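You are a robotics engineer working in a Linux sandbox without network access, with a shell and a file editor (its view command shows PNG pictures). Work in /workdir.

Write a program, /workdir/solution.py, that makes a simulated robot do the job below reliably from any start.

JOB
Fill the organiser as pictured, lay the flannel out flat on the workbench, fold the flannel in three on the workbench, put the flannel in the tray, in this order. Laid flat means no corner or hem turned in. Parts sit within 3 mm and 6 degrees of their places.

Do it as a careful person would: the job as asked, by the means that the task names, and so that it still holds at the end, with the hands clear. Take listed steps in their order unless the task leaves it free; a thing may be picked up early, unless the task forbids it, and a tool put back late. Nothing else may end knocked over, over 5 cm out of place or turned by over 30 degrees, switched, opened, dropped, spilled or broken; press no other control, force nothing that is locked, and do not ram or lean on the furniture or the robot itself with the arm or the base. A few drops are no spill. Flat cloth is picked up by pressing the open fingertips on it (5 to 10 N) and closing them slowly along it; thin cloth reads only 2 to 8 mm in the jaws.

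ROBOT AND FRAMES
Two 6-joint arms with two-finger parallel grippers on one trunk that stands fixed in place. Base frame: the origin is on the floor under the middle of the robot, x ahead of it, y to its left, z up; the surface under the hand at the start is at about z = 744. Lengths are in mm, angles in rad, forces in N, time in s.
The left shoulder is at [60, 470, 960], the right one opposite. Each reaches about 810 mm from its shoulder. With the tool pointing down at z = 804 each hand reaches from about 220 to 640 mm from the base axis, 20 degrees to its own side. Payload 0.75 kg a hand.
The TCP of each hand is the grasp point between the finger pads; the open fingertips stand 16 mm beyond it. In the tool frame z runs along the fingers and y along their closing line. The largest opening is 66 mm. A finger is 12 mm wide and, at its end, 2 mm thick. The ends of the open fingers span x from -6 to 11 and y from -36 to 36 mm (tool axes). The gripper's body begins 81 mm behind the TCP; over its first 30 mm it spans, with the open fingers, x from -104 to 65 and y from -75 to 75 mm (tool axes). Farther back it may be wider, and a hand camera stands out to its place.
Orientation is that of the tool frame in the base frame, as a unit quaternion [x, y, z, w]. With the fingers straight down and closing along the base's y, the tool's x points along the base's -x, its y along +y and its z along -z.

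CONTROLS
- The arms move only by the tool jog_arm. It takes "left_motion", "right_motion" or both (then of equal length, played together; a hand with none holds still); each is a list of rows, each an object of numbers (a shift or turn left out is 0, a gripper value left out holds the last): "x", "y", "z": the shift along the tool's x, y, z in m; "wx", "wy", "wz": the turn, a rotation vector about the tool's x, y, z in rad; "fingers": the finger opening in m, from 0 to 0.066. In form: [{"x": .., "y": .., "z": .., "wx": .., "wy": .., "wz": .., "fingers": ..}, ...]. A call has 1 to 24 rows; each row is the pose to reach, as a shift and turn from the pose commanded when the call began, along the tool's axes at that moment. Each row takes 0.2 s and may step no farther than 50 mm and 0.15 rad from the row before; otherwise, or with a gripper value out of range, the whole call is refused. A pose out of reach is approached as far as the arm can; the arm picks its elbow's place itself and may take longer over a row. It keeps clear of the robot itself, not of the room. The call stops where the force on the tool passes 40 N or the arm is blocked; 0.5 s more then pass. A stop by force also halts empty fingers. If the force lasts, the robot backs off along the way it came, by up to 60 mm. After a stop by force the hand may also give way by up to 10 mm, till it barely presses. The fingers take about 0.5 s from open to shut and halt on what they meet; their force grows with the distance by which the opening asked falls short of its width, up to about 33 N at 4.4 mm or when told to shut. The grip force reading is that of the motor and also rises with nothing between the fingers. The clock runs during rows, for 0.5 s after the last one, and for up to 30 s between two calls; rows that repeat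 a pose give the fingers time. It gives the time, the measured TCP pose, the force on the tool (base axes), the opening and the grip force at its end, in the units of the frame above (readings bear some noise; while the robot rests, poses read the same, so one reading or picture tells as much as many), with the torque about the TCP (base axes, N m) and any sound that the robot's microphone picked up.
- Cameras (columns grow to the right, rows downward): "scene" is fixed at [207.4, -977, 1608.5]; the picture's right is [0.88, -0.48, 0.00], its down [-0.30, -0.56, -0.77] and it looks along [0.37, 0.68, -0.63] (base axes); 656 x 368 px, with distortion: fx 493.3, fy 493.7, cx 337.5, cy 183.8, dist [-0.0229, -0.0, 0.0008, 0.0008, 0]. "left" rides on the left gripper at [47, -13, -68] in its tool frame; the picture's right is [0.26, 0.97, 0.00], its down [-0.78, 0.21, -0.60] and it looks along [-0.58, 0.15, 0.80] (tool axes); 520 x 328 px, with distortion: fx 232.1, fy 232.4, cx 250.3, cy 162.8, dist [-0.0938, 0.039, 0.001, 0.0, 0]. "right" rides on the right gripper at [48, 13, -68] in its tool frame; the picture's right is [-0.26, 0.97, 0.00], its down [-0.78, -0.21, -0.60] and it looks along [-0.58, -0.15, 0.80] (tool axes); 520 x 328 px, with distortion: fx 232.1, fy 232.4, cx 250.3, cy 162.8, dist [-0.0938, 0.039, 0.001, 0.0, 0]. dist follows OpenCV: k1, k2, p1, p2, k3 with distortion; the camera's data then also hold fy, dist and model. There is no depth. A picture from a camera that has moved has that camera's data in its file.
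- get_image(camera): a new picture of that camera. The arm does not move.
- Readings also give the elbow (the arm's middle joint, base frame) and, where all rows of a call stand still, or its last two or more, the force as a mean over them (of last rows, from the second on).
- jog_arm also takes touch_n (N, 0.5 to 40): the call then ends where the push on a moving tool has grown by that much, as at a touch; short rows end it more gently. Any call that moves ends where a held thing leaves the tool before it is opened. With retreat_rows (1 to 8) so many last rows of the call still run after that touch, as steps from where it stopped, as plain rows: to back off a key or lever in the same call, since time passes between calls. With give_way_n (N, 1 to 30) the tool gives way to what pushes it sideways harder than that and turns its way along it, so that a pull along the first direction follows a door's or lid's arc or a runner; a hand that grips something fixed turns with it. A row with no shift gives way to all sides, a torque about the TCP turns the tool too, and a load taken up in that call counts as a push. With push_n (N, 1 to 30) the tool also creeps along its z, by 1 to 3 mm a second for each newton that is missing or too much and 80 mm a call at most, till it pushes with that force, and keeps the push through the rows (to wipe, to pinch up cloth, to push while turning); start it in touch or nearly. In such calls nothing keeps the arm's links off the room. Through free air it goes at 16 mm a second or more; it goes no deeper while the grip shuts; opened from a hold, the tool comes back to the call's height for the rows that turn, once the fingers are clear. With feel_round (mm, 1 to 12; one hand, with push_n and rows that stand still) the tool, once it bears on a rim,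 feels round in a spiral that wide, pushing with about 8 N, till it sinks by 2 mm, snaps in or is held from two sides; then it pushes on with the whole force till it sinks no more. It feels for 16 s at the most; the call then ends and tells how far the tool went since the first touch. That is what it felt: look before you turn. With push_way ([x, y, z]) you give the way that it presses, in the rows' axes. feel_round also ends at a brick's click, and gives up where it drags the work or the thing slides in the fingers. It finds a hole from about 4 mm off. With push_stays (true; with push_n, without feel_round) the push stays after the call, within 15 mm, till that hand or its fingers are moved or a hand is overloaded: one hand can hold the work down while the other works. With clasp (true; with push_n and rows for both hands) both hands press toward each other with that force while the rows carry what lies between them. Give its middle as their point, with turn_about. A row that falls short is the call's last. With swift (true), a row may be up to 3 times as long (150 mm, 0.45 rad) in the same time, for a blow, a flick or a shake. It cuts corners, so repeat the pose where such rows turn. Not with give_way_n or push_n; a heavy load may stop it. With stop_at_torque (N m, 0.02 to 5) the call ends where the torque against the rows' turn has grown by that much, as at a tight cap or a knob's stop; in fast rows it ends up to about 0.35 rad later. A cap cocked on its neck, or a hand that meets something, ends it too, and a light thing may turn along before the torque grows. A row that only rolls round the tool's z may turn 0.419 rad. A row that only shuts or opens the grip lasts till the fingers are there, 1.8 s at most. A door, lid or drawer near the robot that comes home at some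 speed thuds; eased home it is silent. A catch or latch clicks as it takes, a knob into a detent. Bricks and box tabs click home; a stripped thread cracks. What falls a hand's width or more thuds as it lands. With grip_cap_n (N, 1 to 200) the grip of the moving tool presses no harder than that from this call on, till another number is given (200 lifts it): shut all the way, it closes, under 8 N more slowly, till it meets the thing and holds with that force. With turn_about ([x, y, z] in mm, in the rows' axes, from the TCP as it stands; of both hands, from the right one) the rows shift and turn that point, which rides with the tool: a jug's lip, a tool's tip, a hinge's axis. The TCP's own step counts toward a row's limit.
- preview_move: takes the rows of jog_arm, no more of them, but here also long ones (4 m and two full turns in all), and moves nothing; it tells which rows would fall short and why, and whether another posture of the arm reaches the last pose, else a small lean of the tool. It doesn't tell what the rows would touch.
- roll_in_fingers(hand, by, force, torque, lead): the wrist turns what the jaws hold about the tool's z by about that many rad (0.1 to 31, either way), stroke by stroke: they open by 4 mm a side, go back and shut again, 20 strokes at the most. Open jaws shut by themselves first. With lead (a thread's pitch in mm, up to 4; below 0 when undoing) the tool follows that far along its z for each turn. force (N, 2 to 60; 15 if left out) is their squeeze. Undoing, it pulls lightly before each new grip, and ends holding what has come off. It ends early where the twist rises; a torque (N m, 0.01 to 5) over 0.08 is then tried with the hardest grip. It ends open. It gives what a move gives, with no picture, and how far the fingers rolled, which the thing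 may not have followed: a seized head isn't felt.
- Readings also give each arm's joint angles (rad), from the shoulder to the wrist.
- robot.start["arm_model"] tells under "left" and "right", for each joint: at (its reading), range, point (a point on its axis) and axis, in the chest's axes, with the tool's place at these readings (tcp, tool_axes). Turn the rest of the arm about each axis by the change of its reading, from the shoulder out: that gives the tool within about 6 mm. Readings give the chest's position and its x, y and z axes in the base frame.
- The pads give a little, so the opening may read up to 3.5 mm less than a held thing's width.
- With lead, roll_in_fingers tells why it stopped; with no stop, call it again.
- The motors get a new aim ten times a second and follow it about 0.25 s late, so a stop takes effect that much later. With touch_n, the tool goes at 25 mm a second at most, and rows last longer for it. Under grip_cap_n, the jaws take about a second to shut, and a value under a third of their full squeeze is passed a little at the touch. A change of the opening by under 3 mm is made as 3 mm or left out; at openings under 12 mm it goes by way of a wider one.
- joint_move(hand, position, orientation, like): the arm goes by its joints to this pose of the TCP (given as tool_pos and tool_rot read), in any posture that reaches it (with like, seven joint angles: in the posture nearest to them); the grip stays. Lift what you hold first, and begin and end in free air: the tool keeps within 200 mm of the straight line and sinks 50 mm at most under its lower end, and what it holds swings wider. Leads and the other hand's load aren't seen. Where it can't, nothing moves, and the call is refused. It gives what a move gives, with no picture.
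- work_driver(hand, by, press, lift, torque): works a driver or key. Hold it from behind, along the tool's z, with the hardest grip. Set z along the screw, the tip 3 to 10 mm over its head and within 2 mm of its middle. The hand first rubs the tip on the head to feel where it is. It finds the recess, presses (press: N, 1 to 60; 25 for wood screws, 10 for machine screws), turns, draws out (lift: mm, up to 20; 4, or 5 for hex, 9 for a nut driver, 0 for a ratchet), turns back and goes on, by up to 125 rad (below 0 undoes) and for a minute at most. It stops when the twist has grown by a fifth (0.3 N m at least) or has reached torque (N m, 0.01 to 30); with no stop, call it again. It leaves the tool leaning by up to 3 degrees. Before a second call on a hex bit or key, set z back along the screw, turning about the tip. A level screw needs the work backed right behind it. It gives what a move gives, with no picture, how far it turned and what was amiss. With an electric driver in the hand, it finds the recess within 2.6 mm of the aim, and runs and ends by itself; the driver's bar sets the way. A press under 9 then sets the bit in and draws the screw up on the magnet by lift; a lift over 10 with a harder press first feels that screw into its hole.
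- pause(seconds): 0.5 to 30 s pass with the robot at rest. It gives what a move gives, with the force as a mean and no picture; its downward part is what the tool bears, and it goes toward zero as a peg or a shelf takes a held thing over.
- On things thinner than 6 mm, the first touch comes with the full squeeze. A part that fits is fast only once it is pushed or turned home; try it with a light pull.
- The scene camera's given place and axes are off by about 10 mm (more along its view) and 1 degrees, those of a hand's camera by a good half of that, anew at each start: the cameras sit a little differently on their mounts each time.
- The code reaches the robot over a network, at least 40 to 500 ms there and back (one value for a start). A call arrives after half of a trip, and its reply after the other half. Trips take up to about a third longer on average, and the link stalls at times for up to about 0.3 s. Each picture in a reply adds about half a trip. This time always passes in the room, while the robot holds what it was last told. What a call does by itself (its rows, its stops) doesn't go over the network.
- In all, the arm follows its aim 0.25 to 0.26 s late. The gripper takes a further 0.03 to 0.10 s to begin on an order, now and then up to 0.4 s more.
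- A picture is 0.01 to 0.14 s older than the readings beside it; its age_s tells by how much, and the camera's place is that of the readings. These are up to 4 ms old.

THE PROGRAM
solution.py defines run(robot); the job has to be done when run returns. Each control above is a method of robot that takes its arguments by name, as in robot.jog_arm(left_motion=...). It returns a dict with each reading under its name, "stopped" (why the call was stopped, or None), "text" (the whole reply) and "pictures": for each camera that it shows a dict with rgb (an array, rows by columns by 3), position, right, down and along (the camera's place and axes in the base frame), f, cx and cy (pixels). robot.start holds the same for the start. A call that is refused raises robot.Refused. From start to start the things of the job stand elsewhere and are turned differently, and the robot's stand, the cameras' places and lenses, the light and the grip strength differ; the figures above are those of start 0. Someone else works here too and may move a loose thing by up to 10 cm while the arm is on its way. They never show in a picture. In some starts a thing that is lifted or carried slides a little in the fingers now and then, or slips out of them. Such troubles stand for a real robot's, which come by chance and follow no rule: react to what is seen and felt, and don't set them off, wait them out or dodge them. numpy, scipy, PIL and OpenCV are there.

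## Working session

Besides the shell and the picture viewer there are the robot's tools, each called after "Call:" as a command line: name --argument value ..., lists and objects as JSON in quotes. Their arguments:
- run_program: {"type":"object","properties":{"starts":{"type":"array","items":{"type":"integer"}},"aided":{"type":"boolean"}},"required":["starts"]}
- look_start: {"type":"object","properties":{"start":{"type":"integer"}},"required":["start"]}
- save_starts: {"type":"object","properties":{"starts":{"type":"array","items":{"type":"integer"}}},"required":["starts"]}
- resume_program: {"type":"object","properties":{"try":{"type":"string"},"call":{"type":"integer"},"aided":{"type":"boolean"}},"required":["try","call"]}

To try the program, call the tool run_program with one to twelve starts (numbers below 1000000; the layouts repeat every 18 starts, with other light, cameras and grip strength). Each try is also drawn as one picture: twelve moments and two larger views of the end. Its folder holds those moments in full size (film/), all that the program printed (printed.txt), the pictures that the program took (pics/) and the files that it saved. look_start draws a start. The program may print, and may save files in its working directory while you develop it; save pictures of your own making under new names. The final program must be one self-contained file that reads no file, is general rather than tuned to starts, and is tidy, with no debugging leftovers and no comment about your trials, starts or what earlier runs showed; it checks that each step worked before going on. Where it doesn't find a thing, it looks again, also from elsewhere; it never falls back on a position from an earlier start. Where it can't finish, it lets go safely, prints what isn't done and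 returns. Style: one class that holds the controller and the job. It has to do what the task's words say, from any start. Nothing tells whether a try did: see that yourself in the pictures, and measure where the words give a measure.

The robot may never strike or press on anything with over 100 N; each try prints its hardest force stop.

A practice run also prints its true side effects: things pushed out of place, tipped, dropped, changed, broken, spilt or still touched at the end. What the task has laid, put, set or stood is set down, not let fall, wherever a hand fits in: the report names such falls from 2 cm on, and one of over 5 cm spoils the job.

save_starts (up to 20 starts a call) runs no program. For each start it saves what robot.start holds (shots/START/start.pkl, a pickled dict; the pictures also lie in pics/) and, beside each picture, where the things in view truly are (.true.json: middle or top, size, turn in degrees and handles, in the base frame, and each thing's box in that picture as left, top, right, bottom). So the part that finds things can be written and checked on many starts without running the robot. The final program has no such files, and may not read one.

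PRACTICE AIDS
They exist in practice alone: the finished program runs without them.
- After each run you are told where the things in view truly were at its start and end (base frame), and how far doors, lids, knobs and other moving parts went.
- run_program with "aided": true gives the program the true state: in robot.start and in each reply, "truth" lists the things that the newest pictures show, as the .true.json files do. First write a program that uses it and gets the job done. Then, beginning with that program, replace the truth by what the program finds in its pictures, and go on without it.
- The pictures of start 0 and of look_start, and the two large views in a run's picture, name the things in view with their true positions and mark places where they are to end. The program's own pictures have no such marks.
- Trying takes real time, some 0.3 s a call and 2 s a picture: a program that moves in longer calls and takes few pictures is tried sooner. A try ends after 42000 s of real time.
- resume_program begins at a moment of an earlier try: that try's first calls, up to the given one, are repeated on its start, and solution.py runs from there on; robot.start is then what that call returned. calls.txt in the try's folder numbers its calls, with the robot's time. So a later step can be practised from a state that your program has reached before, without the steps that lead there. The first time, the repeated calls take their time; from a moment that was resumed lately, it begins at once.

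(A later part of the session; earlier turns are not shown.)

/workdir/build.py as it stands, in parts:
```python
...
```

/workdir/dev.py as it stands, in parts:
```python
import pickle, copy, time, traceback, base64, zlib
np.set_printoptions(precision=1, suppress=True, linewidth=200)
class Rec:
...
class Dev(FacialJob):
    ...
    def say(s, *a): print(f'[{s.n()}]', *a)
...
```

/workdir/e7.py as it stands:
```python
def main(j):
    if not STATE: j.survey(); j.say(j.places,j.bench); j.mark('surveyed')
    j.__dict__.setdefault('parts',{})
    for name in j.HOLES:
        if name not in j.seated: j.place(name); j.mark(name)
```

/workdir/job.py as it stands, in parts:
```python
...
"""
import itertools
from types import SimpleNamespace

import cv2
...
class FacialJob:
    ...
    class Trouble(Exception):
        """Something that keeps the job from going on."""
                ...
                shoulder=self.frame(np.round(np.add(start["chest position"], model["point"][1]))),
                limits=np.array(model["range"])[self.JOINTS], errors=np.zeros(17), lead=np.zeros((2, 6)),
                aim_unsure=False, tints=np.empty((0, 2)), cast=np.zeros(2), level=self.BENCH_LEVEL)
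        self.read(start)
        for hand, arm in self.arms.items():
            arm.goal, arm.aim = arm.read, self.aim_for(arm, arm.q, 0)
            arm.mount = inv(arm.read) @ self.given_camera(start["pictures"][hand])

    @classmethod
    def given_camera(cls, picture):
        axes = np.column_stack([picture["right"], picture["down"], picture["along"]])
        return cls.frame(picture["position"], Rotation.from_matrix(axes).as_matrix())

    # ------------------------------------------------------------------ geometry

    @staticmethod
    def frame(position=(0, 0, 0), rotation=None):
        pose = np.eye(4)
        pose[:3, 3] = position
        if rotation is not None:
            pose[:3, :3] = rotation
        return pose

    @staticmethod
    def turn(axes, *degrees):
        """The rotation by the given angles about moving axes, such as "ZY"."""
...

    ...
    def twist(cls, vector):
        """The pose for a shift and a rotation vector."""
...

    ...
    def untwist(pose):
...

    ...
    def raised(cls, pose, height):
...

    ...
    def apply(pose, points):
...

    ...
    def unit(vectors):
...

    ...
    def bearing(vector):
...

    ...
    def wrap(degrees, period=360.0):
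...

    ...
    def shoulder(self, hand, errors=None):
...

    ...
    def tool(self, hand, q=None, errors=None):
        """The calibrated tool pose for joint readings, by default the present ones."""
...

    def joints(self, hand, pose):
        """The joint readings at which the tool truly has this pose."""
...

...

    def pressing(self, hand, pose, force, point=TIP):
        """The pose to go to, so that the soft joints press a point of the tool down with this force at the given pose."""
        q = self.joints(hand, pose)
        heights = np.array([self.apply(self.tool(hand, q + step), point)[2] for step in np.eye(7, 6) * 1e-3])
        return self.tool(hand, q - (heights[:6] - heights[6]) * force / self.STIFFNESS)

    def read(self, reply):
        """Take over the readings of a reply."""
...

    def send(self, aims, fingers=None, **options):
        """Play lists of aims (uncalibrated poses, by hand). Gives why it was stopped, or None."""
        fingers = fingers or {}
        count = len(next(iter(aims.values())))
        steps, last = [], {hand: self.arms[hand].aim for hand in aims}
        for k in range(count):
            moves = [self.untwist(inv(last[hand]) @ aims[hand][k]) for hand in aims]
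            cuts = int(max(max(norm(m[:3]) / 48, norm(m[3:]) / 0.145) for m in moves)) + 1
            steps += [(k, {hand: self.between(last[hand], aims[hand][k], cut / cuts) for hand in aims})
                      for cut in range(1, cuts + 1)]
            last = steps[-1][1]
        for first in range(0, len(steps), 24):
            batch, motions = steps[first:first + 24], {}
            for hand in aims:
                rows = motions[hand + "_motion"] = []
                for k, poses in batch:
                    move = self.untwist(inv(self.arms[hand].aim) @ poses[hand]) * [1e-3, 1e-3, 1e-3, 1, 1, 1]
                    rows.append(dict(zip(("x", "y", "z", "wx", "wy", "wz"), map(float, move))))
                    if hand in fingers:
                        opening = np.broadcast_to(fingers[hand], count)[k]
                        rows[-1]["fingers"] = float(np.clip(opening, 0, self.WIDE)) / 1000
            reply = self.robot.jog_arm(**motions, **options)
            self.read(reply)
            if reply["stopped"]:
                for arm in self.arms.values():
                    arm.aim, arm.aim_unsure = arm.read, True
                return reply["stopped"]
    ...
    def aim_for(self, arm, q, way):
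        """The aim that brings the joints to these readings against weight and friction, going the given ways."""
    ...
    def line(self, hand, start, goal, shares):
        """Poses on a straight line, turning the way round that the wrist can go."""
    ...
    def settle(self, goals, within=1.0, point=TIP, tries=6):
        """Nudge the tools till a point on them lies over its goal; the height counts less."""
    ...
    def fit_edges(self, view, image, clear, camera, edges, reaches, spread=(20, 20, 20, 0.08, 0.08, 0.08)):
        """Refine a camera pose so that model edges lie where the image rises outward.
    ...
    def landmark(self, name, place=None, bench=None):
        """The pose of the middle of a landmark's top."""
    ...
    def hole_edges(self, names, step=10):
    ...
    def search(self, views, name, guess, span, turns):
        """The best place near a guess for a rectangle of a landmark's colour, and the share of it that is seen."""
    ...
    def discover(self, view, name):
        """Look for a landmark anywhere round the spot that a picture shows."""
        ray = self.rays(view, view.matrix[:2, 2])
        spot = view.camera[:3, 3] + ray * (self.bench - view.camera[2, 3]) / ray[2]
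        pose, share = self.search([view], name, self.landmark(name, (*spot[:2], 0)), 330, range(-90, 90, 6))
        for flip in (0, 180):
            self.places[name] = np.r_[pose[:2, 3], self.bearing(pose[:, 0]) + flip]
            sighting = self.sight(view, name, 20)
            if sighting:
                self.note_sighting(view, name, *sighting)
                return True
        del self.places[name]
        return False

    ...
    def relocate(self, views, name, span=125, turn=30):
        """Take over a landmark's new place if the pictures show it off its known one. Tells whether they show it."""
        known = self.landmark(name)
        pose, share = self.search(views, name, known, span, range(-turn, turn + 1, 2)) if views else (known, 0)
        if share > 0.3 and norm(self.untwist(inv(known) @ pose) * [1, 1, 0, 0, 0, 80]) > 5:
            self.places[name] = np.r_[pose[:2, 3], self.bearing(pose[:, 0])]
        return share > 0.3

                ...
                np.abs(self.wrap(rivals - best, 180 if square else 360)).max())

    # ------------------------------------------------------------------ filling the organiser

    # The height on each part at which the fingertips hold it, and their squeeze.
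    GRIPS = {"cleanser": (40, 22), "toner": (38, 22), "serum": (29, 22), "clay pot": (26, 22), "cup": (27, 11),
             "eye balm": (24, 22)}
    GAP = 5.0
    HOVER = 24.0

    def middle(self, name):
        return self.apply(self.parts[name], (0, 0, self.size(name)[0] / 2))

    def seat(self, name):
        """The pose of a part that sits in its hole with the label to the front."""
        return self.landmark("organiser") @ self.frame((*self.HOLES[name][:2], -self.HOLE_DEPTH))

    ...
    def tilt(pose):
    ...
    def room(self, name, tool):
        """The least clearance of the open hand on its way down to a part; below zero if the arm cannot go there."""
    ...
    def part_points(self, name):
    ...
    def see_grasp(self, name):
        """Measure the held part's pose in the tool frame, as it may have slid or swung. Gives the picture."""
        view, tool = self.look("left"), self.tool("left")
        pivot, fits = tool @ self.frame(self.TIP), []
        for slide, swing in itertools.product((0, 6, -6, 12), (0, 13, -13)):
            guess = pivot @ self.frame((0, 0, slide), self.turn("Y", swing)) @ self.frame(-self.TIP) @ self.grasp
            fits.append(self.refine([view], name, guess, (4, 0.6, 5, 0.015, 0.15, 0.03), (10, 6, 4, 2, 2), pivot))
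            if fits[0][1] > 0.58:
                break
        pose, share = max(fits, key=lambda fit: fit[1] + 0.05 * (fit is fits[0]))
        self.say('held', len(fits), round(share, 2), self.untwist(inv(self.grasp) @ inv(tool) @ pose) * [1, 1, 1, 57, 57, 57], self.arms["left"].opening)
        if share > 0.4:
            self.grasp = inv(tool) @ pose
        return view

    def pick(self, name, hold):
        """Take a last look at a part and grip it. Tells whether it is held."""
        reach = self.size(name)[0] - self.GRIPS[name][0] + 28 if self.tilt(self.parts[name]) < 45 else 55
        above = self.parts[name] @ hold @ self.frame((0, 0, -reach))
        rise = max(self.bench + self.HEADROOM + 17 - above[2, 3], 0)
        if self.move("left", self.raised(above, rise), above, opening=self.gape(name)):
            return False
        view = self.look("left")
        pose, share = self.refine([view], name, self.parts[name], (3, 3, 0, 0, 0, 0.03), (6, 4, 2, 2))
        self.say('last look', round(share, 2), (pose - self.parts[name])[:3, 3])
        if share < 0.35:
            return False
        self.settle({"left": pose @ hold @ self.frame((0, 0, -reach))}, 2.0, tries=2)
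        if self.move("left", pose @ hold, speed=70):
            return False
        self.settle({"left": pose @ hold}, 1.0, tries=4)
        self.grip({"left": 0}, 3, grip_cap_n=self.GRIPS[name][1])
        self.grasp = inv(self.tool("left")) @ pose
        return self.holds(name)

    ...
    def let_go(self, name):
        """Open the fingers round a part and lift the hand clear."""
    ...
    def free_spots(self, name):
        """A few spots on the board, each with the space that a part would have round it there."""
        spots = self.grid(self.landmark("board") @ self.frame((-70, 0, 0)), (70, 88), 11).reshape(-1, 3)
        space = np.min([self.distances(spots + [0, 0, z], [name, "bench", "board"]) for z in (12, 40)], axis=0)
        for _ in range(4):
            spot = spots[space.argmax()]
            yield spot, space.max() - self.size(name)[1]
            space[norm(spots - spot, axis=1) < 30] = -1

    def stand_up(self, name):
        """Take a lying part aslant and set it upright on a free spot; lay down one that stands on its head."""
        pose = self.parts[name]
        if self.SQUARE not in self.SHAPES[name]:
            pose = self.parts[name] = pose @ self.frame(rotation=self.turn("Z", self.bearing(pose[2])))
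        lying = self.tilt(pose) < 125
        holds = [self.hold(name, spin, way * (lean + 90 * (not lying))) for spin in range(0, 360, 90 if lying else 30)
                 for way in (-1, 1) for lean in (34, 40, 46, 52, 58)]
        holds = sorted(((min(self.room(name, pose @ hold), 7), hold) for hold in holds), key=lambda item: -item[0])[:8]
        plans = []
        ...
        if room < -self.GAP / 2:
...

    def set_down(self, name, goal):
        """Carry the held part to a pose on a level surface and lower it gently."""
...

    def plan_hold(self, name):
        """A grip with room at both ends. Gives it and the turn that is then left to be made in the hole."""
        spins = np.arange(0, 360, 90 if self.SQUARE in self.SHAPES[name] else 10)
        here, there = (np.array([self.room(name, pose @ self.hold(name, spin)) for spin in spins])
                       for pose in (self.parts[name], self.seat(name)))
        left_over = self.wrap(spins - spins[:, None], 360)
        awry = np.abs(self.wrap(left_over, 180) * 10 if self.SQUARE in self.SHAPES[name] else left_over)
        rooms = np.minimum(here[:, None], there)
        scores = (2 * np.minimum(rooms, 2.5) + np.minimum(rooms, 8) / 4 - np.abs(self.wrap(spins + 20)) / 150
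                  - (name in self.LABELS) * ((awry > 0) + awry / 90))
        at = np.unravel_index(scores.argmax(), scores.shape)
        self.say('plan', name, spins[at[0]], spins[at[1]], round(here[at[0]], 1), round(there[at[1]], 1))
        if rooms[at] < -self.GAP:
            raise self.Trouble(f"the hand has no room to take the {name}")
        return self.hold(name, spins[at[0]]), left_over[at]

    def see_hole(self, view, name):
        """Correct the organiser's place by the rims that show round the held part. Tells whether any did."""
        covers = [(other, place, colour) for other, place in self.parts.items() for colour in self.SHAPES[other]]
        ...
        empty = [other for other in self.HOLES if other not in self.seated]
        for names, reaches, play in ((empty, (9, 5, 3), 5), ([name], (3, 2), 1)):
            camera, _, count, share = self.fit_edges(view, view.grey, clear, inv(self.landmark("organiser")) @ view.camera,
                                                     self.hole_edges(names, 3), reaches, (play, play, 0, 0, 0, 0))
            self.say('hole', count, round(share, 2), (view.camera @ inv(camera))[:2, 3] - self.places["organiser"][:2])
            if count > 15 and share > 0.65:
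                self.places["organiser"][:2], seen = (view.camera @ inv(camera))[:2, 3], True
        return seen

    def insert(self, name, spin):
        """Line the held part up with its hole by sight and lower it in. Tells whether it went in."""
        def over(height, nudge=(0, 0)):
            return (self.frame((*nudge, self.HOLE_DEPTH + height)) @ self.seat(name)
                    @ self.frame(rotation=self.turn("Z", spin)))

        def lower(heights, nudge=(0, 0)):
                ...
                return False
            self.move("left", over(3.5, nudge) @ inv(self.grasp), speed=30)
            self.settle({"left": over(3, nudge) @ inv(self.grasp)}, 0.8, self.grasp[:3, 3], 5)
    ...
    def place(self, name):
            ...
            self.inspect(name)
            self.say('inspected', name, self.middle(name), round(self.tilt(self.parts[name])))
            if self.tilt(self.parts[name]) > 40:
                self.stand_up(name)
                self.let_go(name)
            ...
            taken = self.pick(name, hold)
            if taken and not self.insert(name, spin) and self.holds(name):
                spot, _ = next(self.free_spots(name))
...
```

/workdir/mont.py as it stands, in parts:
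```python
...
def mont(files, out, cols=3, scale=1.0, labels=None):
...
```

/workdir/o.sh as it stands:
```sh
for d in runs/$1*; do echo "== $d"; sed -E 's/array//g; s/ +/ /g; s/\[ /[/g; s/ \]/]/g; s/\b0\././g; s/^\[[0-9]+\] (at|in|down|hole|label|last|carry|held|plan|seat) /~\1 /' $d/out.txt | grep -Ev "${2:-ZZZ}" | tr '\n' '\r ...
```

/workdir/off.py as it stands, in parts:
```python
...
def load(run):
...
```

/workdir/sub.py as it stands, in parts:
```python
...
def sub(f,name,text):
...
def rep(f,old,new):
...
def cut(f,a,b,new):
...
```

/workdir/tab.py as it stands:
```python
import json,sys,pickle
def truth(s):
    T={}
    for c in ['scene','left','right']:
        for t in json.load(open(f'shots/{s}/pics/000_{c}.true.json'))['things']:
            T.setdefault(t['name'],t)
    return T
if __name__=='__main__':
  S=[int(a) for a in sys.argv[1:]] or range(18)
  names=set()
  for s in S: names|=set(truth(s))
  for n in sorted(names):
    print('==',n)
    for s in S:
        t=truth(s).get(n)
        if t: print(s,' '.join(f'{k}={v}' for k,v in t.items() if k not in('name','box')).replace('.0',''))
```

```bash
cd /workdir && python3 - <<'E'
from sub import *
cut('20','    def pressing(self','    def pressing(self','''    def allows(self, hand, pose):
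        """Whether the robot itself finds that the arm can go to a pose."""
        arm, route = self.arms[hand], self.line(hand, self.tool(hand), self.raised(pose, 100), (0.35, 0.7, 1)) + [pose]
        rows = [self.row(hand, self.aim_for(arm, self.joints(hand, stop), 0)) for stop in route]
        return f"row {len(rows)}:" not in self.robot.preview_move(**{hand + "_motion": rows})["text"]

''')
cut('20','    def send(self','    def send(self','''    def row(self, hand, aim):
        move = self.untwist(inv(self.arms[hand].aim) @ aim) * [1e-3, 1e-3, 1e-3, 1, 1, 1]
        return dict(zip(("x", "y", "z", "wx", "wy", "wz"), map(float, move)))

''')
cut('20','                    move = self.untwist(inv(self.arms[hand].aim) @ poses[hand])','                    if hand in fingers','''                    rows.append(self.row(hand, poses[hand]))
''')
sub('60','stand_up','''
    def reposition(self, name):
        """Set a part on a free spot, upright and facing front as far as one grip can turn it."""
        pose, square = self.parts[name], self.SQUARE in self.SHAPES[name]
        quarters = int((self.tilt(pose) + 50) / 90)
        leans = np.arange(34, 60, 6) + 90 * (quarters - 1) if quarters else (0, 12, 24)
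        spins = np.arange(0, 360, 90 if square or quarters == 1 else 30) + (0 if square else self.bearing(pose[2]))
        holds = [self.hold(name, spin, lean) for lean in sorted({*leans, *np.negative(leans)}, key=abs) for spin in spins]
        holds = sorted(((min(self.room(name, pose @ hold), 7), hold) for hold in holds), key=lambda item: -item[0])
        holds = [(room, hold) for room, hold in holds[:10] if room > -self.GAP / 2 and self.allows("left", pose @ hold)]
        plans = []
        for (spot, space), spin, (here, hold) in itertools.product(self.free_spots(name), range(-160, 200, 20), holds):
            goal = self.frame(spot, self.turn("ZY", spin, 90 * (quarters == 2)))
            goal = self.raised(goal, spot[2] - self.apply(goal, self.part_points(name))[:, 2].min())
            there = self.room(name, goal @ hold)
            if min(there, space) > 0:
                plans.append((min(here, there / 2, space / 3) + min(there, space, 40) / 100 - abs(spin) / 500, goal, hold))
        for _, goal, hold in sorted(plans, key=lambda plan: -plan[0])[:40]:
            if self.allows("left", goal @ hold):
                self.say('stand', name, round(_, 1), self.apply(inv(self.landmark("board")), goal[:3, 3]), hold[:3, 2] * 10)
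                if self.pick(name, hold):
                    self.set_down(name, goal)
                self.let_go(name)
                return
        raise self.Trouble(f"the {name} is where the hand cannot take it")
''')
sub('60','plan_hold','''
    def plan_hold(self, name):
        """A grip with room both where the part stands and in its hole, or None."""
        square = self.SQUARE in self.SHAPES[name]
        holds = {spin: self.hold(name, spin) for spin in range(-180, 180, 90 if square else 10)}
        symmetry = 180 if square else 360 if name in self.LABELS else 10
        here, there = ({spin: self.room(name, pose @ hold) for spin, hold in holds.items()}
                       for pose in (self.parts[name], self.seat(name)))
        plans = [(min(here[first], there[last], 8) - (abs(first + 20) + abs(last + 20)) / 75, first, last)
                 for first in holds for last in holds
                 if (first - last) % symmetry == 0 and min(here[first], there[last] + self.GAP) > 2]
        for _, first, last in sorted(plans, reverse=True)[:20]:
            if self.allows("left", self.parts[name] @ holds[first]):
                self.say('plan', first, last, round(here[first], 1), round(there[last], 1))
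                self.parts[name] = self.parts[name] @ self.frame(rotation=self.turn("Z", first - last))
                return holds[last] if there[last] > min(max(there.values()) - 2, 2) else None
        return None
''')
rep('60','''        for names, reaches, play in ((empty, (9, 5, 3), 5), ([name], (3, 2), 1)):
            camera, _, count, share = self.fit_edges(view, view.grey, clear, inv(self.landmark("organiser")) @ view.camera,
                                                     self.hole_edges(names, 3), reaches, (play, play, 0, 0, 0, 0))
            self.say('hole', count, round(share, 2), (view.camera @ inv(camera))[:2, 3] - self.places["organiser"][:2])
            if count > 15 and share > 0.65:
                self.places["organiser"][:2], seen = (view.camera @ inv(camera))[:2, 3], True
''','''        for names, reaches, spread in [(empty, (9, 5, 3, 2), (5, 5, 0, 0, 0, 0.02 * (len(empty) > 2))),
                                       ([name], (3, 2), (1, 1, 0, 0, 0, 0))]:
            camera, _, count, share = self.fit_edges(view, view.grey, clear, inv(self.landmark("organiser")) @ view.camera,
                                                     self.hole_edges(names, 3), reaches, spread)
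            self.say('hole', count, round(share, 2), (view.camera @ inv(camera))[:2, 3] - self.places["organiser"][:2])
            if count > 15 and share > 0.65:
                self.places["organiser"], seen = self.place_of(view.camera @ inv(camera)), True
''')
cut('10','    @staticmethod\n    def wrap','    @staticmethod\n    def wrap','''    @classmethod
    def place_of(cls, pose):
        """A pose's x, y and yaw."""
        return np.r_[pose[:2, 3], cls.bearing(pose[:, 0])]

''')
rep('40','self.places[name] = np.r_[pose[:2, 3], self.bearing(pose[:, 0])]','self.places[name] = self.place_of(pose)')
rep('40','np.r_[pose[:2, 3], self.bearing(pose[:, 0]) + flip]','self.place_of(pose) + [0, 0, flip]')
rep('60','def insert(self, name, spin)','def insert(self, name)')
rep('60','''            return (self.frame((*nudge, self.HOLE_DEPTH + height)) @ self.seat(name)
                    @ self.frame(rotation=self.turn("Z", spin)))
''','''            return self.frame((*nudge, self.HOLE_DEPTH + height)) @ self.seat(name)
''')
rep('60','HOVER = 24.0','HOVER = 42.0')
rep('60','(10, 6, 4, 2, 2), pivot))','(7, 5, 3, 2, 2), pivot))')
rep('60','''self.move("left", over(3.5, nudge) @ inv(self.grasp), speed=30)''','''self.move("left", over(4, nudge) @ inv(self.grasp), speed=35)''')
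cut('60','            if self.tilt(self.parts[name]) > 40:\n                self.stand_up','            taken =','''            hold = self.plan_hold(name) if self.tilt(self.parts[name]) < 40 else None
            if hold is None:
                self.reposition(name)
                continue
''')
rep('60','self.insert(name, spin)','self.insert(name)')
rep('60','''        self.settle({"left": pose @ hold}, 1.0, tries=4)
''','''        self.settle({"left": pose @ hold}, 1.0, tries=4)
        if norm((self.tool("left") - pose @ hold)[:3, 3]) > 6:
            return False
''')
E
cat > o2.py <<'E'
"""o2.py RUN: short digest of the filling"""
import sys,glob,re
for d in sorted(glob.glob(f'runs/{sys.argv[1]}*')):
    o='== '+d[5:]; L=open(d+'/out.txt').read().split('\n')
    for l in L:
        w=re.sub(r'[\[\]]',' ',l).split()
        if len(w)<2: continue
        k=w[1]
        if k=='inspected': o+=f'\n {w[0]} {w[2]}'+(f' tilt{w[-1]}' if w[-1]!='0' else '')
        elif k=='last': o+=f' L{w[3]}'*(float(w[3])<.5)
        elif k=='plan': o+=f' p{w[3]}/{min(float(w[4]),float(w[5]))}'*(min(float(w[4]),float(w[5]))<5)
        elif k=='held': o+=(' H('+' '.join(w[2:-1])+')')*(float(w[3])<.58 or abs(float(w[8]))>3 or abs(float(w[6]))>4)
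        elif k=='hole': o+=f' hole{w[2]}/{w[3]}'*(float(w[3])<.8)
        elif k=='at': o+=' v'
        elif k=='seat': o+=f' S{w[-6]}'*(float(w[-6])<.6)
        elif k=='label': o+=f' lab{w[2]}({w[3]})/{w[-1]}'.replace('.0','')
        elif k=='turn': o+=' TURN'
        elif k=='stand': o+=' REPOS'+w[-7]
        elif k in('in','carry','MARK') or k.startswith('{'): pass
        else: o+=' | '+l.strip()[:110]
    print(re.sub(r'\n (\d+ \w+) v( lab\S+)?(?=\n|$)',r'; \1\2',o))
E
python3 build.py e7.py
```

```text
(no output)
```

Call:
run_program --starts '[55,56,45,51]' --aided true

```text
start 55: the program ran to its end; ended at 813 s after 482 calls; force stops 0; side effects: none; picture: runs/025_start55/film.png
truly, at the start (base frame, mm): cleanser bottle middle [362.0, 408.0, 801.0], turned -180.0 degrees; rose toner flask middle [303.0, 448.0, 799.0], turned -6.0 degrees; serum dropper bottle middle [351.0, 550.0, 762.0], turned -175.0 degrees; clay mask pot middle [282.0, 377.0, 780.0], turned -84.0 degrees; mask mixing cup middle [265.0, 289.0, 778.0], turned -88.0 degrees; eye balm pot middle [244.0, 469.0, 778.0], turned 108.0 degrees; flannel middle [467.0, 99.0, 766.0], its own corners [[495.0, 8.0, 752.0], [482.0, 79.0, 752.0], [492.0, 285.0, 760.0], [614.0, 74.0, 753.0]], 41% lying open; workbench top [622.0, 66.0, 749.0], turned -84.0 degrees; cloth tray top [507.0, -285.0, 753.0], turned -109.0 degrees; facial kit board middle [397.0, 389.0, 753.0], turned -84.0 degrees; facial organiser middle [491.0, 399.0, 770.0], turned -84.0 degrees; tray middle [507.0, -285.0, 759.0], turned -109.0 degrees; facial leaflet middle [730.0, 348.0, 881.0], turned -97.0 degrees
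truly, at the end (base frame, mm): cleanser bottle middle [515.0, 468.0, 811.0], turned -82.0 degrees; rose toner flask middle [522.0, 402.0, 809.0], turned -84.0 degrees; serum dropper bottle middle [529.0, 337.0, 806.0], turned -85.0 degrees; clay mask pot middle [455.0, 462.0, 790.0], turned -83.0 degrees; mask mixing cup middle [463.0, 396.0, 788.0], turned 123.0 degrees; eye balm pot middle [253.0, 463.0, 778.0], turned -90.0 degrees; flannel middle [467.0, 99.0, 766.0], its own corners [[495.0, 8.0, 752.0], [482.0, 79.0, 752.0], [492.0, 285.0, 760.0], [614.0, 74.0, 753.0]], 41% lying open; workbench top [622.0, 66.0, 749.0], turned -84.0 degrees; cloth tray top [507.0, -285.0, 753.0], turned -109.0 degrees; facial kit board middle [397.0, 389.0, 753.0], turned -84.0 degrees; facial organiser middle [492.0, 399.0, 770.0], turned -84.0 degrees; tray middle [507.0, -285.0, 759.0], turned -109.0 degrees

start 56: the program ran to its end; ended at 443 s after 276 calls; force stops 0; side effects: none; picture: runs/025_start56/film.png
truly, at the start (base frame, mm): cleanser bottle middle [374.0, 284.0, 796.0], turned -83.0 degrees; rose toner flask middle [338.0, 528.0, 761.0], turned 39.0 degrees; serum dropper bottle middle [285.0, 444.0, 791.0], turned -179.0 degrees; clay mask pot middle [256.0, 341.0, 775.0], turned -175.0 degrees; mask mixing cup middle [294.0, 271.0, 774.0], turned -83.0 degrees; eye balm pot middle [229.0, 430.0, 773.0], turned 50.0 degrees; flannel middle [473.0, 73.0, 762.0], its own corners [[503.0, -17.0, 748.0], [489.0, 53.0, 747.0], [496.0, 259.0, 755.0], [621.0, 51.0, 749.0]], 41% lying open; workbench top [630.0, 43.0, 744.0], turned -83.0 degrees; cloth tray top [486.0, -319.0, 748.0], turned -64.0 degrees; facial kit board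 middle [399.0, 362.0, 748.0], turned -83.0 degrees; facial organiser middle [493.0, 374.0, 765.0], turned -83.0 degrees; tray middle [486.0, -319.0, 754.0], turned -64.0 degrees; facial leaflet middle [768.0, 316.0, 877.0], turned -82.0 degrees
truly, at the end (base frame, mm): cleanser bottle middle [516.0, 443.0, 806.0], turned -82.0 degrees; rose toner flask middle [524.0, 378.0, 804.0], turned 99.0 degrees; serum dropper bottle middle [532.0, 313.0, 801.0], turned -83.0 degrees; clay mask pot middle [457.0, 435.0, 785.0], turned -83.0 degrees; mask mixing cup middle [464.0, 369.0, 784.0], turned 162.0 degrees; eye balm pot middle [473.0, 305.0, 783.0], turned -81.0 degrees; flannel middle [473.0, 73.0, 762.0], its own corners [[503.0, -17.0, 748.0], [489.0, 53.0, 747.0], [496.0, 259.0, 755.0], [621.0, 51.0, 749.0]], 41% lying open; workbench top [630.0, 43.0, 744.0], turned -83.0 degrees; cloth tray top [486.0, -319.0, 748.0], turned -64.0 degrees; facial kit board middle [399.0, 362.0, 748.0], turned -83.0 degrees; facial organiser middle [494.0, 374.0, 765.0], turned -83.0 degrees; tray middle [486.0, -319.0, 754.0], turned -64.0 degrees; facial leaflet middle [768.0, 316.0, 877.0], turned -82.0 degrees

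start 45: the program ran to its end; ended at 418 s after 245 calls; force stops 0; side effects: none; picture: runs/025_start45/film.png
truly, at the start (base frame, mm): cleanser bottle middle [362.0, 304.0, 784.0], turned -89.0 degrees; rose toner flask middle [364.0, 474.0, 782.0], turned -153.0 degrees; serum dropper bottle middle [361.0, 379.0, 779.0], turned -89.0 degrees; clay mask pot middle [281.0, 378.0, 763.0], turned -89.0 degrees; mask mixing cup middle [288.0, 249.0, 759.0], turned 72.0 degrees; eye balm pot middle [286.0, 475.0, 761.0], turned 5.0 degrees; flannel middle [438.0, 84.0, 749.0], its own corners [[459.0, -9.0, 735.0], [452.0, 62.0, 735.0], [481.0, 266.0, 743.0], [583.0, 46.0, 736.0]], 41% lying open; workbench top [590.0, 37.0, 732.0], turned -89.0 degrees; cloth tray top [457.0, -292.0, 736.0], turned -82.0 degrees; facial kit board middle [396.0, 379.0, 736.0], turned -89.0 degrees; facial organiser middle [491.0, 380.0, 753.0], turned -89.0 degrees; tray middle [457.0, -292.0, 742.0], turned -82.0 degrees; facial leaflet middle [763.0, 270.0, 865.0], turned -104.0 degrees
truly, at the end (base frame, mm): cleanser bottle middle [521.0, 447.0, 794.0], turned -89.0 degrees; rose toner flask middle [521.0, 381.0, 792.0], turned -88.0 degrees; serum dropper bottle middle [522.0, 314.0, 789.0], turned -92.0 degrees; clay mask pot middle [461.0, 446.0, 773.0], turned -87.0 degrees; mask mixing cup middle [461.0, 380.0, 771.0], turned -113.0 degrees; eye balm pot middle [463.0, 314.0, 771.0], turned -88.0 degrees; flannel middle [438.0, 84.0, 749.0], its own corners [[459.0, -9.0, 735.0], [452.0, 62.0, 735.0], [481.0, 266.0, 743.0], [583.0, 46.0, 736.0]], 41% lying open; workbench top [590.0, 37.0, 732.0], turned -89.0 degrees; cloth tray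 top [457.0, -292.0, 736.0], turned -82.0 degrees; facial kit board middle [396.0, 379.0, 736.0], turned -89.0 degrees; facial organiser middle [491.0, 380.0, 753.0], turned -89.0 degrees; tray middle [457.0, -292.0, 742.0], turned -82.0 degrees; facial leaflet middle [763.0, 270.0, 865.0], turned -104.0 degrees

start 51: the program ran to its end; ended at 619 s after 399 calls; force stops 0; side effects: none; picture: runs/025_start51/film.png
truly, at the start (base frame, mm): cleanser bottle middle [396.0, 237.0, 788.0], turned -88.0 degrees; rose toner flask middle [338.0, 420.0, 786.0], turned 147.0 degrees; serum dropper bottle middle [384.0, 355.0, 783.0], turned -163.0 degrees; clay mask pot middle [314.0, 310.0, 767.0], turned -88.0 degrees; mask mixing cup middle [317.0, 232.0, 765.0], turned -88.0 degrees; eye balm pot middle [256.0, 471.0, 753.0], turned -172.0 degrees; flannel middle [477.0, 19.0, 753.0], its own corners [[499.0, -73.0, 739.0], [491.0, -2.0, 739.0], [516.0, 203.0, 747.0], [622.0, -16.0, 740.0]], 41% lying open; workbench top [630.0, -25.0, 736.0], turned -88.0 degrees; cloth tray top [481.0, -264.0, 740.0], turned -105.0 degrees; facial kit board middle [429.0, 314.0, 740.0], turned -88.0 degrees; facial organiser middle [524.0, 317.0, 757.0], turned -88.0 degrees; facial leaflet middle [778.0, 225.0, 869.0], turned -77.0 degrees; tray middle [481.0, -264.0, 746.0], turned -105.0 degrees
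truly, at the end (base frame, mm): cleanser bottle middle [553.0, 384.0, 798.0], turned -87.0 degrees; rose toner flask middle [554.0, 318.0, 796.0], turned 93.0 degrees; serum dropper bottle middle [557.0, 251.0, 793.0], turned -89.0 degrees; clay mask pot middle [492.0, 381.0, 777.0], turned -86.0 degrees; mask mixing cup middle [494.0, 315.0, 775.0], turned 87.0 degrees; eye balm pot middle [256.0, 471.0, 753.0], turned -172.0 degrees; flannel middle [477.0, 19.0, 753.0], its own corners [[499.0, -73.0, 739.0], [491.0, -2.0, 739.0], [516.0, 203.0, 747.0], [622.0, -16.0, 740.0]], 41% lying open; workbench top [630.0, -25.0, 736.0], turned -88.0 degrees; cloth tray top [481.0, -264.0, 740.0], turned -105.0 degrees; facial kit board middle [429.0, 314.0, 740.0], turned -88.0 degrees; tray middle [481.0, -264.0, 746.0], turned -105.0 degrees; facial organiser middle [524.0, 317.0, 757.0], turned -88.0 degrees
```

```bash
cd /workdir; python3 o2.py 025
```

```text
== 025_start45; 66 cleanser lab1(2)/0; 94 toner lab-0.2(1)/-1
 123 serum v lab-5(3)/-3 TURN lab2(3)/3
 163 clay v H(1 0.76 -2.5 0.3 0.8 0.5 3.4 0.2) lab-1(2)/-2
 190 cup tilt24 v; 224 eye lab-1.9(3)/-1
== 025_start51; 42 cleanser lab0.1(1)/-1; 70 toner lab0.2(1)/179; 100 serum lab0(2)/1
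 129 clay L0.17; 150 clay lab-2(3)/-2; 178 cup
 209 eye tilt88 REPOS6.4
 236 eye tilt88 REPOS6.4
 259 eye tilt88 REPOS6.4
 282 eye tilt88 REPOS6.4
 306 eye tilt89 REPOS6.4
 331 eye tilt89 REPOS6.4
 355 eye tilt88 REPOS6.4
 380 eye tilt88 REPOS6.4 | Traceback (most recent call last): | File "solution.py", line 1408, in run | try: main(job) | File "solution.py", line 1436, in main | if name not in j.seated: j.place(name); j.mark(name) | File "solution.py", line 1344, in place | raise self.Trouble(f"the {name} would not go into its hole") | <run_path>.FacialJob.Trouble: the eye balm would not go into its hole
== 025_start55; 41 cleanser lab-1(1)/-2; 71 toner lab-0.5(1)/0
 102 serum tilt90 REPOS6.4
 130 serum H(12 0.55 -0.3 -0.6 0.6 0.8 -0.2 -0.) hole145/0.78 v lab-1(3)/1
 157 clay L0.06; 178 clay lab-0.2(2)/-1; 208 cup
 239 eye REPOS7.2
 270 eye REPOS7.2
 302 eye REPOS7.2
 332 eye REPOS7.2
 366 eye REPOS7.2
 397 eye REPOS7.2
 429 eye REPOS7.2
 458 eye REPOS7.2 | Traceback (most recent call last): | File "solution.py", line 1408, in run | try: main(job) | File "solution.py", line 1436, in main | if name not in j.seated: j.place(name); j.mark(name) | File "solution.py", line 1344, in place | raise self.Trouble(f"the {name} would not go into its hole") | <run_path>.FacialJob.Trouble: the eye balm would not go into its hole
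== 025_start56; 42 cleanser lab-0(1)/-1
 73 toner tilt90 REPOS7.1 H(12 0.64 5.7 -0.3 -4.2 -0.3 -0. 0.5); 104 toner lab-0.5(1)/178; 131 serum lab-0(3)/0; 162 clay lab0(2)/0
 196 cup L0.43 v
 222 eye REPOS7.2 L0.47; 252 eye lab0(2)/-2
```

```bash
cd /workdir && bash o.sh 025_start55 | grep -A4 -m1 'inspected eye'; bash o.sh 025_start51 | grep -A4 -m1 'inspected eye'; bash o.sh 025_start56 | grep 'stand toner'; cat > t14.py <<'E'
from off import *
ims=[];lab=[]
for run,rng in (('025_start51',range(204,230)),('025_start56',range(80,96))):
    d=load(run); L=d['log']
    for n in rng:
        if L[n].get('pictures'): p=L[n]['pictures']['left']; ims.append(p['rgb'][0:240,150:370,::-1]); lab.append(str(n))
mont(ims,'tmp/a.png',6,1.3,lab)
E
python3 t14.py
```

```text
[239] inspected eye balm [239.9 472.2 774.4] 0
[250] stand eye balm 7.2 [-136. 88. .] [-.8 -4. -9.1]; last look .65 [.5 1.4 .]; carry 19; held 1 .75 [.5 .6 .3 .3 -.3 -.2] 32.6
[270] inspected eye balm [249.2 469.9 775.4] 0
[281] stand eye balm 7.2 [-136. 88. .] [-1.7 1.2 -9.8]; last look .71 [-.1 -.2 -.]; carry 18; held 1 .68 [.2 -.1 1.5 -.2 1.2 -.5] 32.8
[302] inspected eye balm [248.4 466.1 775.8] 0
[209] inspected eye balm [251.8 471.2 751.4] 88
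[216] stand eye balm 6.4 [-136. 88. .] [-3.7 6.2 -6.9]; last look .69 [-.3 .3 -.]
[236] inspected eye balm [251.8 471. 751.5] 88
[242] stand eye balm 6.4 [-136. 88. .] [-3.7 6.2 -6.9]; last look .72 [-.4 .5 -.]
[259] inspected eye balm [251.8 471.1 751.3] 88
[80] stand toner 7.1 [-37. -44. .] [7.2 . -6.9]; last look .76 [.8 .5 -.]; carry 71; held 12 .64 [5.7 -.3 -4.2 -.3 -. .5] 33.7
```

View /workdir/tmp/a.png

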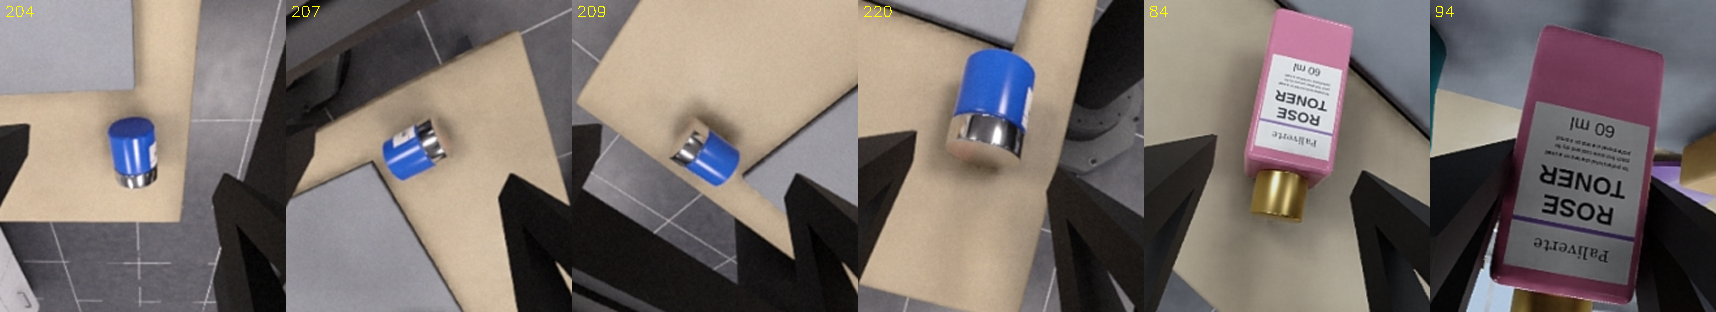

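```bash
cd /workdir && python3 - <<'E'
from off import *
d=load('025_start51'); L=d['log']
for n in range(210,230):
    r=L[n]; print(n,r['call'][0],r.get('left_tool_pos'),r.get('left_opening'),r['text'][:230].split('time_s')[0].replace('\n',' '))
E
```

```text
210 preview_move None None left hand would fall short: row 4 (row 4: the arm would meet the robot's body; short by 35.0 mm and 0.0 rad; no clear posture reaches the last pose from here; it does with the tool turned by [-0.017, 0.192, -0.192] rad about the b
211 preview_move None None left hand would fall short: row 4 (row 4: the arm would meet the robot's body; short by 27.0 mm and 0.0 rad; no clear posture reaches the last pose from here; it does with the tool turned by [-0.017, 0.209, -0.157] rad about the b
212 preview_move None None left hand would fall short: row 3, 4 (row 3: joint 6 at its end (1 is at the shoulder); short by 10.0 mm and 2.077 rad; no clear posture reaches the last pose from here; it does with the tool turned by [-0.192, 0.122, -0.122] rad 
213 preview_move None None left hand would fall short: row 3, 4 (row 3: joint 6 at its end (1 is at the shoulder); short by 9.0 mm and 2.025 rad; no clear posture reaches the last pose from here; it does with the tool turned by [-0.192, 0.14, -0.105] rad ab
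214 preview_move None None left hand would fall short: row 4 (row 4: the arm would meet the robot's body; short by 22.0 mm and 0.0 rad; no clear posture reaches the last pose from here; it does with the tool turned by [-0.017, 0.209, -0.14] rad about the ba
215 preview_move None None left hand would fall short: row 3, 4 (row 3: joint 6 at its end (1 is at the shoulder); short by 10.0 mm and 2.129 rad; no clear posture reaches the last pose from here; it does with the tool turned by [-0.192, 0.122, -0.14] rad a
216 preview_move None None left hand would fall short: row 2, 3, 4 (row 2: joint 6 at its end (1 is at the shoulder); short by 22.0 mm and 2.409 rad; another posture of the arm reaches the last pose)
217 jog_arm [277.1, 522.2, 876.2] 44.0 
218 jog_arm [249.0, 520.6, 874.7] 44.0 
219 jog_arm [242.4, 519.1, 796.6] 44.0 
220 get_image None None taken
221 jog_arm [242.9, 520.1, 796.1] 44.0 
222 jog_arm [241.8, 518.6, 796.1] 44.0 
223 jog_arm [242.6, 514.8, 791.1] 44.0 
224 jog_arm [242.6, 514.8, 791.1] 44.0 
225 jog_arm [242.6, 514.8, 791.1] 44.0 
226 jog_arm [242.6, 514.8, 791.1] 44.0 
227 jog_arm [242.6, 514.8, 791.1] 44.0 
228 jog_arm [242.6, 514.8, 791.1] 44.0 
229 jog_arm [240.3, 544.2, 881.7] 44.0 
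```

```bash
cd /workdir && python3 - <<'E'
from sub import *
sub('20','allows','''
    def allows(self, hand, pose):
        """Whether the robot itself finds that the arm can go to a pose from above."""
        arm, rows, last = self.arms[hand], [], np.zeros(6)
        for stop in self.line(hand, self.tool(hand), self.raised(pose, 100), np.linspace(0.2, 1, 5)) + [pose]:
            move = self.untwist(inv(arm.aim) @ self.aim_for(arm, self.joints(hand, stop), 0))
            if norm(move[3:] - last[3:]) > np.pi:
                move[3:] *= 1 - 2 * np.pi / norm(move[3:])
            rows, last = rows + [self.row(move)], move
        short = re.search(r"short: row ([\\d, ]+)", self.robot.preview_move(**{hand + "_motion": rows})["text"])
        return not short or str(len(rows)) not in short[1]
''')
sub('20','row','''
    @staticmethod
    def row(move):
        return dict(zip(("x", "y", "z", "wx", "wy", "wz"), map(float, move * [1e-3, 1e-3, 1e-3, 1, 1, 1])))
''')
rep('20','rows.append(self.row(hand, poses[hand]))','rows.append(self.row(self.untwist(inv(self.arms[hand].aim) @ poses[hand])))')
rep('00','import itertools\n','import itertools\nimport re\n')
rep('60','''        for _ in range(4):
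            spot = spots''','''        space = np.minimum(space, (norm((spots - self.arms["left"].shoulder[:3, 3])[:, :2], axis=1) - 190) / 2)
        for _ in range(4):
            spot = spots''')
cut('60','        spins = np.arange(0, 360, 90 if square or quarters == 1','        plans = []','''        spins = [spin for spin in range(0, 360, 10) if not square or abs(self.wrap(spin, 90)) <= 10 * quarters]
        holds = [self.hold(name, spin, lean) for lean in sorted({*leans, *np.negative(leans)}, key=abs) for spin in spins]
        holds = [(min(self.room(name, pose @ hold), 7) - 5 * abs((pose @ hold)[2, 1]), hold) for hold in holds]
        holds = list(itertools.islice(((room, hold) for room, hold in sorted(holds, key=lambda item: -item[0])
                                       if room > -self.GAP / 2 and self.allows("left", pose @ hold)), 8))
''')
rep('60','''        self.grasp = inv(self.tool("left")) @ pose
        return''','''        self.grasp = self.squeezed(name, inv(self.tool("left")) @ pose)
        return''')
cut('60','    def pick(self','    def pick(self','''    def squeezed(self, name, grasp):
        """A part's pose in the tool frame once the fingers have centred it and turned it flat against them."""
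        closing = grasp[1, :3] * [1, 1, 0]
        facing = grasp[:3, :3] @ self.unit(np.round(closing) if self.SQUARE in self.SHAPES[name] else closing)
        centre = self.apply(grasp, (0, 0, self.GRIPS[name][0]))
        return self.twist(np.r_[centre * [1, 0, 1], np.cross(facing, [0, 1, 0])]) @ self.frame(-centre) @ grasp

''')
E
sed -i 's/^np.set_printoptions/import re\nnp.set_printoptions/' dev.py; python3 build.py e7.py 025_start51 cup
```

```text
resume at call 202
```

Call:
resume_program --try "025_start51" --call 202 --aided true

```text
start 51: the program ran to its end; ended at 419 s after 65 calls; force stops 0; side effects: none; picture: runs/026_start51/film.png
truly, at the start (base frame, mm): cleanser bottle middle [396.0, 237.0, 788.0], turned -88.0 degrees; rose toner flask middle [338.0, 420.0, 786.0], turned 147.0 degrees; serum dropper bottle middle [384.0, 355.0, 783.0], turned -163.0 degrees; clay mask pot middle [314.0, 310.0, 767.0], turned -88.0 degrees; mask mixing cup middle [317.0, 232.0, 765.0], turned -88.0 degrees; eye balm pot middle [256.0, 471.0, 753.0], turned -172.0 degrees; flannel middle [477.0, 19.0, 753.0], its own corners [[499.0, -73.0, 739.0], [491.0, -2.0, 739.0], [516.0, 203.0, 747.0], [622.0, -16.0, 740.0]], 41% lying open; workbench top [630.0, -25.0, 736.0], turned -88.0 degrees; cloth tray top [481.0, -264.0, 740.0], turned -105.0 degrees; facial kit board middle [429.0, 314.0, 740.0], turned -88.0 degrees; facial organiser middle [524.0, 317.0, 757.0], turned -88.0 degrees; facial leaflet middle [778.0, 225.0, 869.0], turned -77.0 degrees; tray middle [481.0, -264.0, 746.0], turned -105.0 degrees
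truly, at the end (base frame, mm): cleanser bottle middle [553.0, 384.0, 798.0], turned -87.0 degrees; rose toner flask middle [554.0, 318.0, 796.0], turned 93.0 degrees; serum dropper bottle middle [557.0, 251.0, 793.0], turned -89.0 degrees; clay mask pot middle [492.0, 381.0, 777.0], turned -86.0 degrees; mask mixing cup middle [494.0, 315.0, 775.0], turned 87.0 degrees; eye balm pot middle [497.0, 250.0, 775.0], turned -88.0 degrees; flannel middle [477.0, 19.0, 753.0], its own corners [[499.0, -73.0, 739.0], [491.0, -2.0, 739.0], [516.0, 203.0, 747.0], [622.0, -16.0, 740.0]], 41% lying open; workbench top [630.0, -25.0, 736.0], turned -88.0 degrees; cloth tray top [481.0, -264.0, 740.0], turned -105.0 degrees; facial kit board middle [429.0, 313.0, 740.0], turned -88.0 degrees; facial organiser middle [524.0, 317.0, 757.0], turned -88.0 degrees; facial leaflet middle [778.0, 225.0, 869.0], turned -77.0 degrees; tray middle [481.0, -264.0, 746.0], turned -105.0 degrees
```

```bash
cd /workdir && bash o.sh 026; cat e3.py; cat e5.py
```

```text
== runs/026_start51
[7] inspected eye balm [251.7 471.1 751.2] 88
[21] stand eye balm 4.6 [-70. -88. .] [-5.5 6.5 -5.3]; last look .73 [-.2 .4 -.]; carry 38; held 1 .67 [-.1 -.1 .7 1.2 1.6 -.2] 31.4
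[44] inspected eye balm [357.2 225.6 764.2] 0; plan -30 -30 23.1 7.8; last look .73 [.2 -. -.]; carry 69; held 1 .7 [-.3 .1 1.9 -.3 -.9 .] 32.5; hole 56 1.0 [-.4 -.1]; hole 56 1.0 [-. .]; at [-.7 .3 2.8]; in [-.2 .4 -5.]; in [.3 . -14.7]; held 1 .7 [-.2 .1 -.3 .2 .5 .] 32.5; in [.5 -.1 -15.1]; seat eye balm .6 [1.2 .1 -.2] .4 2; label 1.9 2.0 true .0
[65] MARK eye balm
def fold(j,a,b,way,span,low):
    L,R='left','right'; C=corners(j); u=j.unit(C[b]-C[a]); n=-way*np.array([u[1],-u[0]]); br=j.bearing(u)+90
    y0=90+45*way
    P={L:tp(j,L,*(C[a]+9*u+9*n),3,br-y0),R:tp(j,R,*(C[b]-9*u+9*n),3,br+y0)}
    j.pinch(P,50); st(j,'pinched'); m=(C[a]+C[b])/2
    def both(d,z,k,w=97): return {h:leaned(j,h,(*(m+d*n-s*w*u),z),j.downward(br-s*(y0-way*90*k),-24*np.sin(k*np.pi)**.5 if 0<k<1 else 0)) for h,s in j.SIDE.items()}
    def go(*ws,**k): j.travel({h:[both(*w)[h] for w in ws] for h in P},70,**k)
    go((35,35,0,94)); st(j,'lifted')
    go((span*.33,80,.3),(span/2,95,.5),free=False); st(j,'apex')
    go((span*.7,75,.8),(span-25,low,1),free=False); st(j,'down')
    j.follow({h:[both(span-25+7*k,low,1,97+4*k)[h] for k in range(1,9)] for h in P},{h:np.minimum(np.arange(1,9)*12,36) for h in P},free=False); st(j,'swept')
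    go((span+30,120,1,130)); 
    j.park(L); j.grip({R:66}); j.visit(R,(440,0,750),380,10,15); st(j,'free')
def main(j):
    L,R='left','right'; st(j)
    fold(j,2,3,-1,245,14); j.mark('fold1')
    fold(j,1,0,1,262,21); j.mark('fold2')
    carry(j)
def carry(j):
    R='right'; f=j.truth()['flannel']; j.say(f); K=np.array(f['corners'])[:,:2]+[3,4]; K=K[np.argsort(K[:,0])[:2]]; c=K.mean(0)+[14,0]; T=j.places['tray']; ty=T[2]+90; d=np.array([np.cos(np.radians(ty)),np.sin(np.radians(ty))])
    P=tp(j,R,*c,6,90); j.pinch({R:P},66,10); st(j,'pinched',('scene',R))
    j.move(R,tp(j,R,*(c+[25,0]),60,90),speed=60); st(j,'up')
    j.move(R,tp(j,R,*(c+[70,0]),150,90),speed=60); st(j,'up',('scene',R))
    j.move(R,tp(j,R,*(T[:2]+50*d),150,ty+90),speed=80); st(j,'over')
    j.move(R,tp(j,R,*(T[:2]+45*d),110,ty+90),tp(j,R,*(T[:2]-5*d),65,ty+90),speed=50); st(j,'half')
    j.move(R,tp(j,R,*(T[:2]-35*d),20,ty+90),speed=50); st(j,'down'); j.grip({R:66},8); j.move(R,j.raised(j.tool(R),90)); 
    j.visit(R,(*T[:2],750),380,10,15); j.move(R,tp(j,R,350,0,300,0,-20)); st(j,'free')
def main(j):
    L,R='left','right'; a=j.arms[L]
    j.survey(); j.say(j.places,j.bench); j.mark('surveyed')
    B=j.landmark('board')
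    for y in (0,-80): j.visit(L,j.apply(B,[-80,0,0]),330,y,10)
    M=tomine(j); T=j.truth(); j.say(j.untwist(M)*[1,1,1,57,57,57])
    for name,gz in (('cleanser',58),('toner',55),('serum',40),('clay pot',42),('cup',40),('eye balm',40)):
        t=T[TN[name]]; c=j.apply(M,t['centre']); foot=np.r_[c[:2],j.bench+8]
        yaw=j.wrap(t['yaw']+90+j.bearing(M[:,0]),90) if name=='toner' else 0
        G=j.frame(foot+[0,0,gz],j.downward(yaw))@j.frame((-3,0,0))
        j.move(L,j.raised(G,150),opening=66); j.look(L); j.move(L,j.raised(G,60),opening=min(t['size'][0]+18,66)); j.look(L)
        j.move(L,G,speed=70); j.look(L); j.say(name,t,'err',(j.tool(L)-G)[:3,3],a.force)
        j.grip({L:0},3,grip_cap_n=12); j.look(L); j.say('grip',a.opening,(j.tool(L)-G)[:3,3],a.force,j.robot.log[-2]['left_grasp_force'])
        j.move(L,j.raised(G,130),speed=100); j.look(L)
        P=np.array([380,90,j.bench+150])
        j.move(L,j.frame(P+[0,0,gz],j.downward(0)))
        j.move(R,j.frame(P+[0,-110,85],j.downward(90,-45)))
        for y in (0,-90,-179,80):
            j.move(L,j.frame(P+[0,0,gz],j.downward(y))); j.look(R); j.say(y,j.truth()[TN[name]])
        j.look(L); j.move(R,j.frame(P+[0,-260,85],j.downward(90,-45)))
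        O=j.landmark('organiser'); H=O@j.frame((*j.HOLES[name][:2],gz),j.downward(0))@j.frame((-3,0,0))
        j.move(L,j.raised(H,120),j.raised(H,5),speed=140); j.settle({L:j.raised(H,5)},0.5); j.look(L); j.say('hover',(j.tool(L)-H)[:3,3],a.force); j.mark('hover '+name)
        j.send({L:[a.aim]*3},push_n=8,feel_round=4); j.say('felt',(j.tool(L)-H)[:3,3],a.force,j.robot.log[-1]['text'][:300]); j.look(L)
        j.grip({L:t['size'][0]+12},3); j.move(L,j.raised(j.tool(L),100),speed=80); j.look(L); j.say(j.truth()[TN[name]])
```

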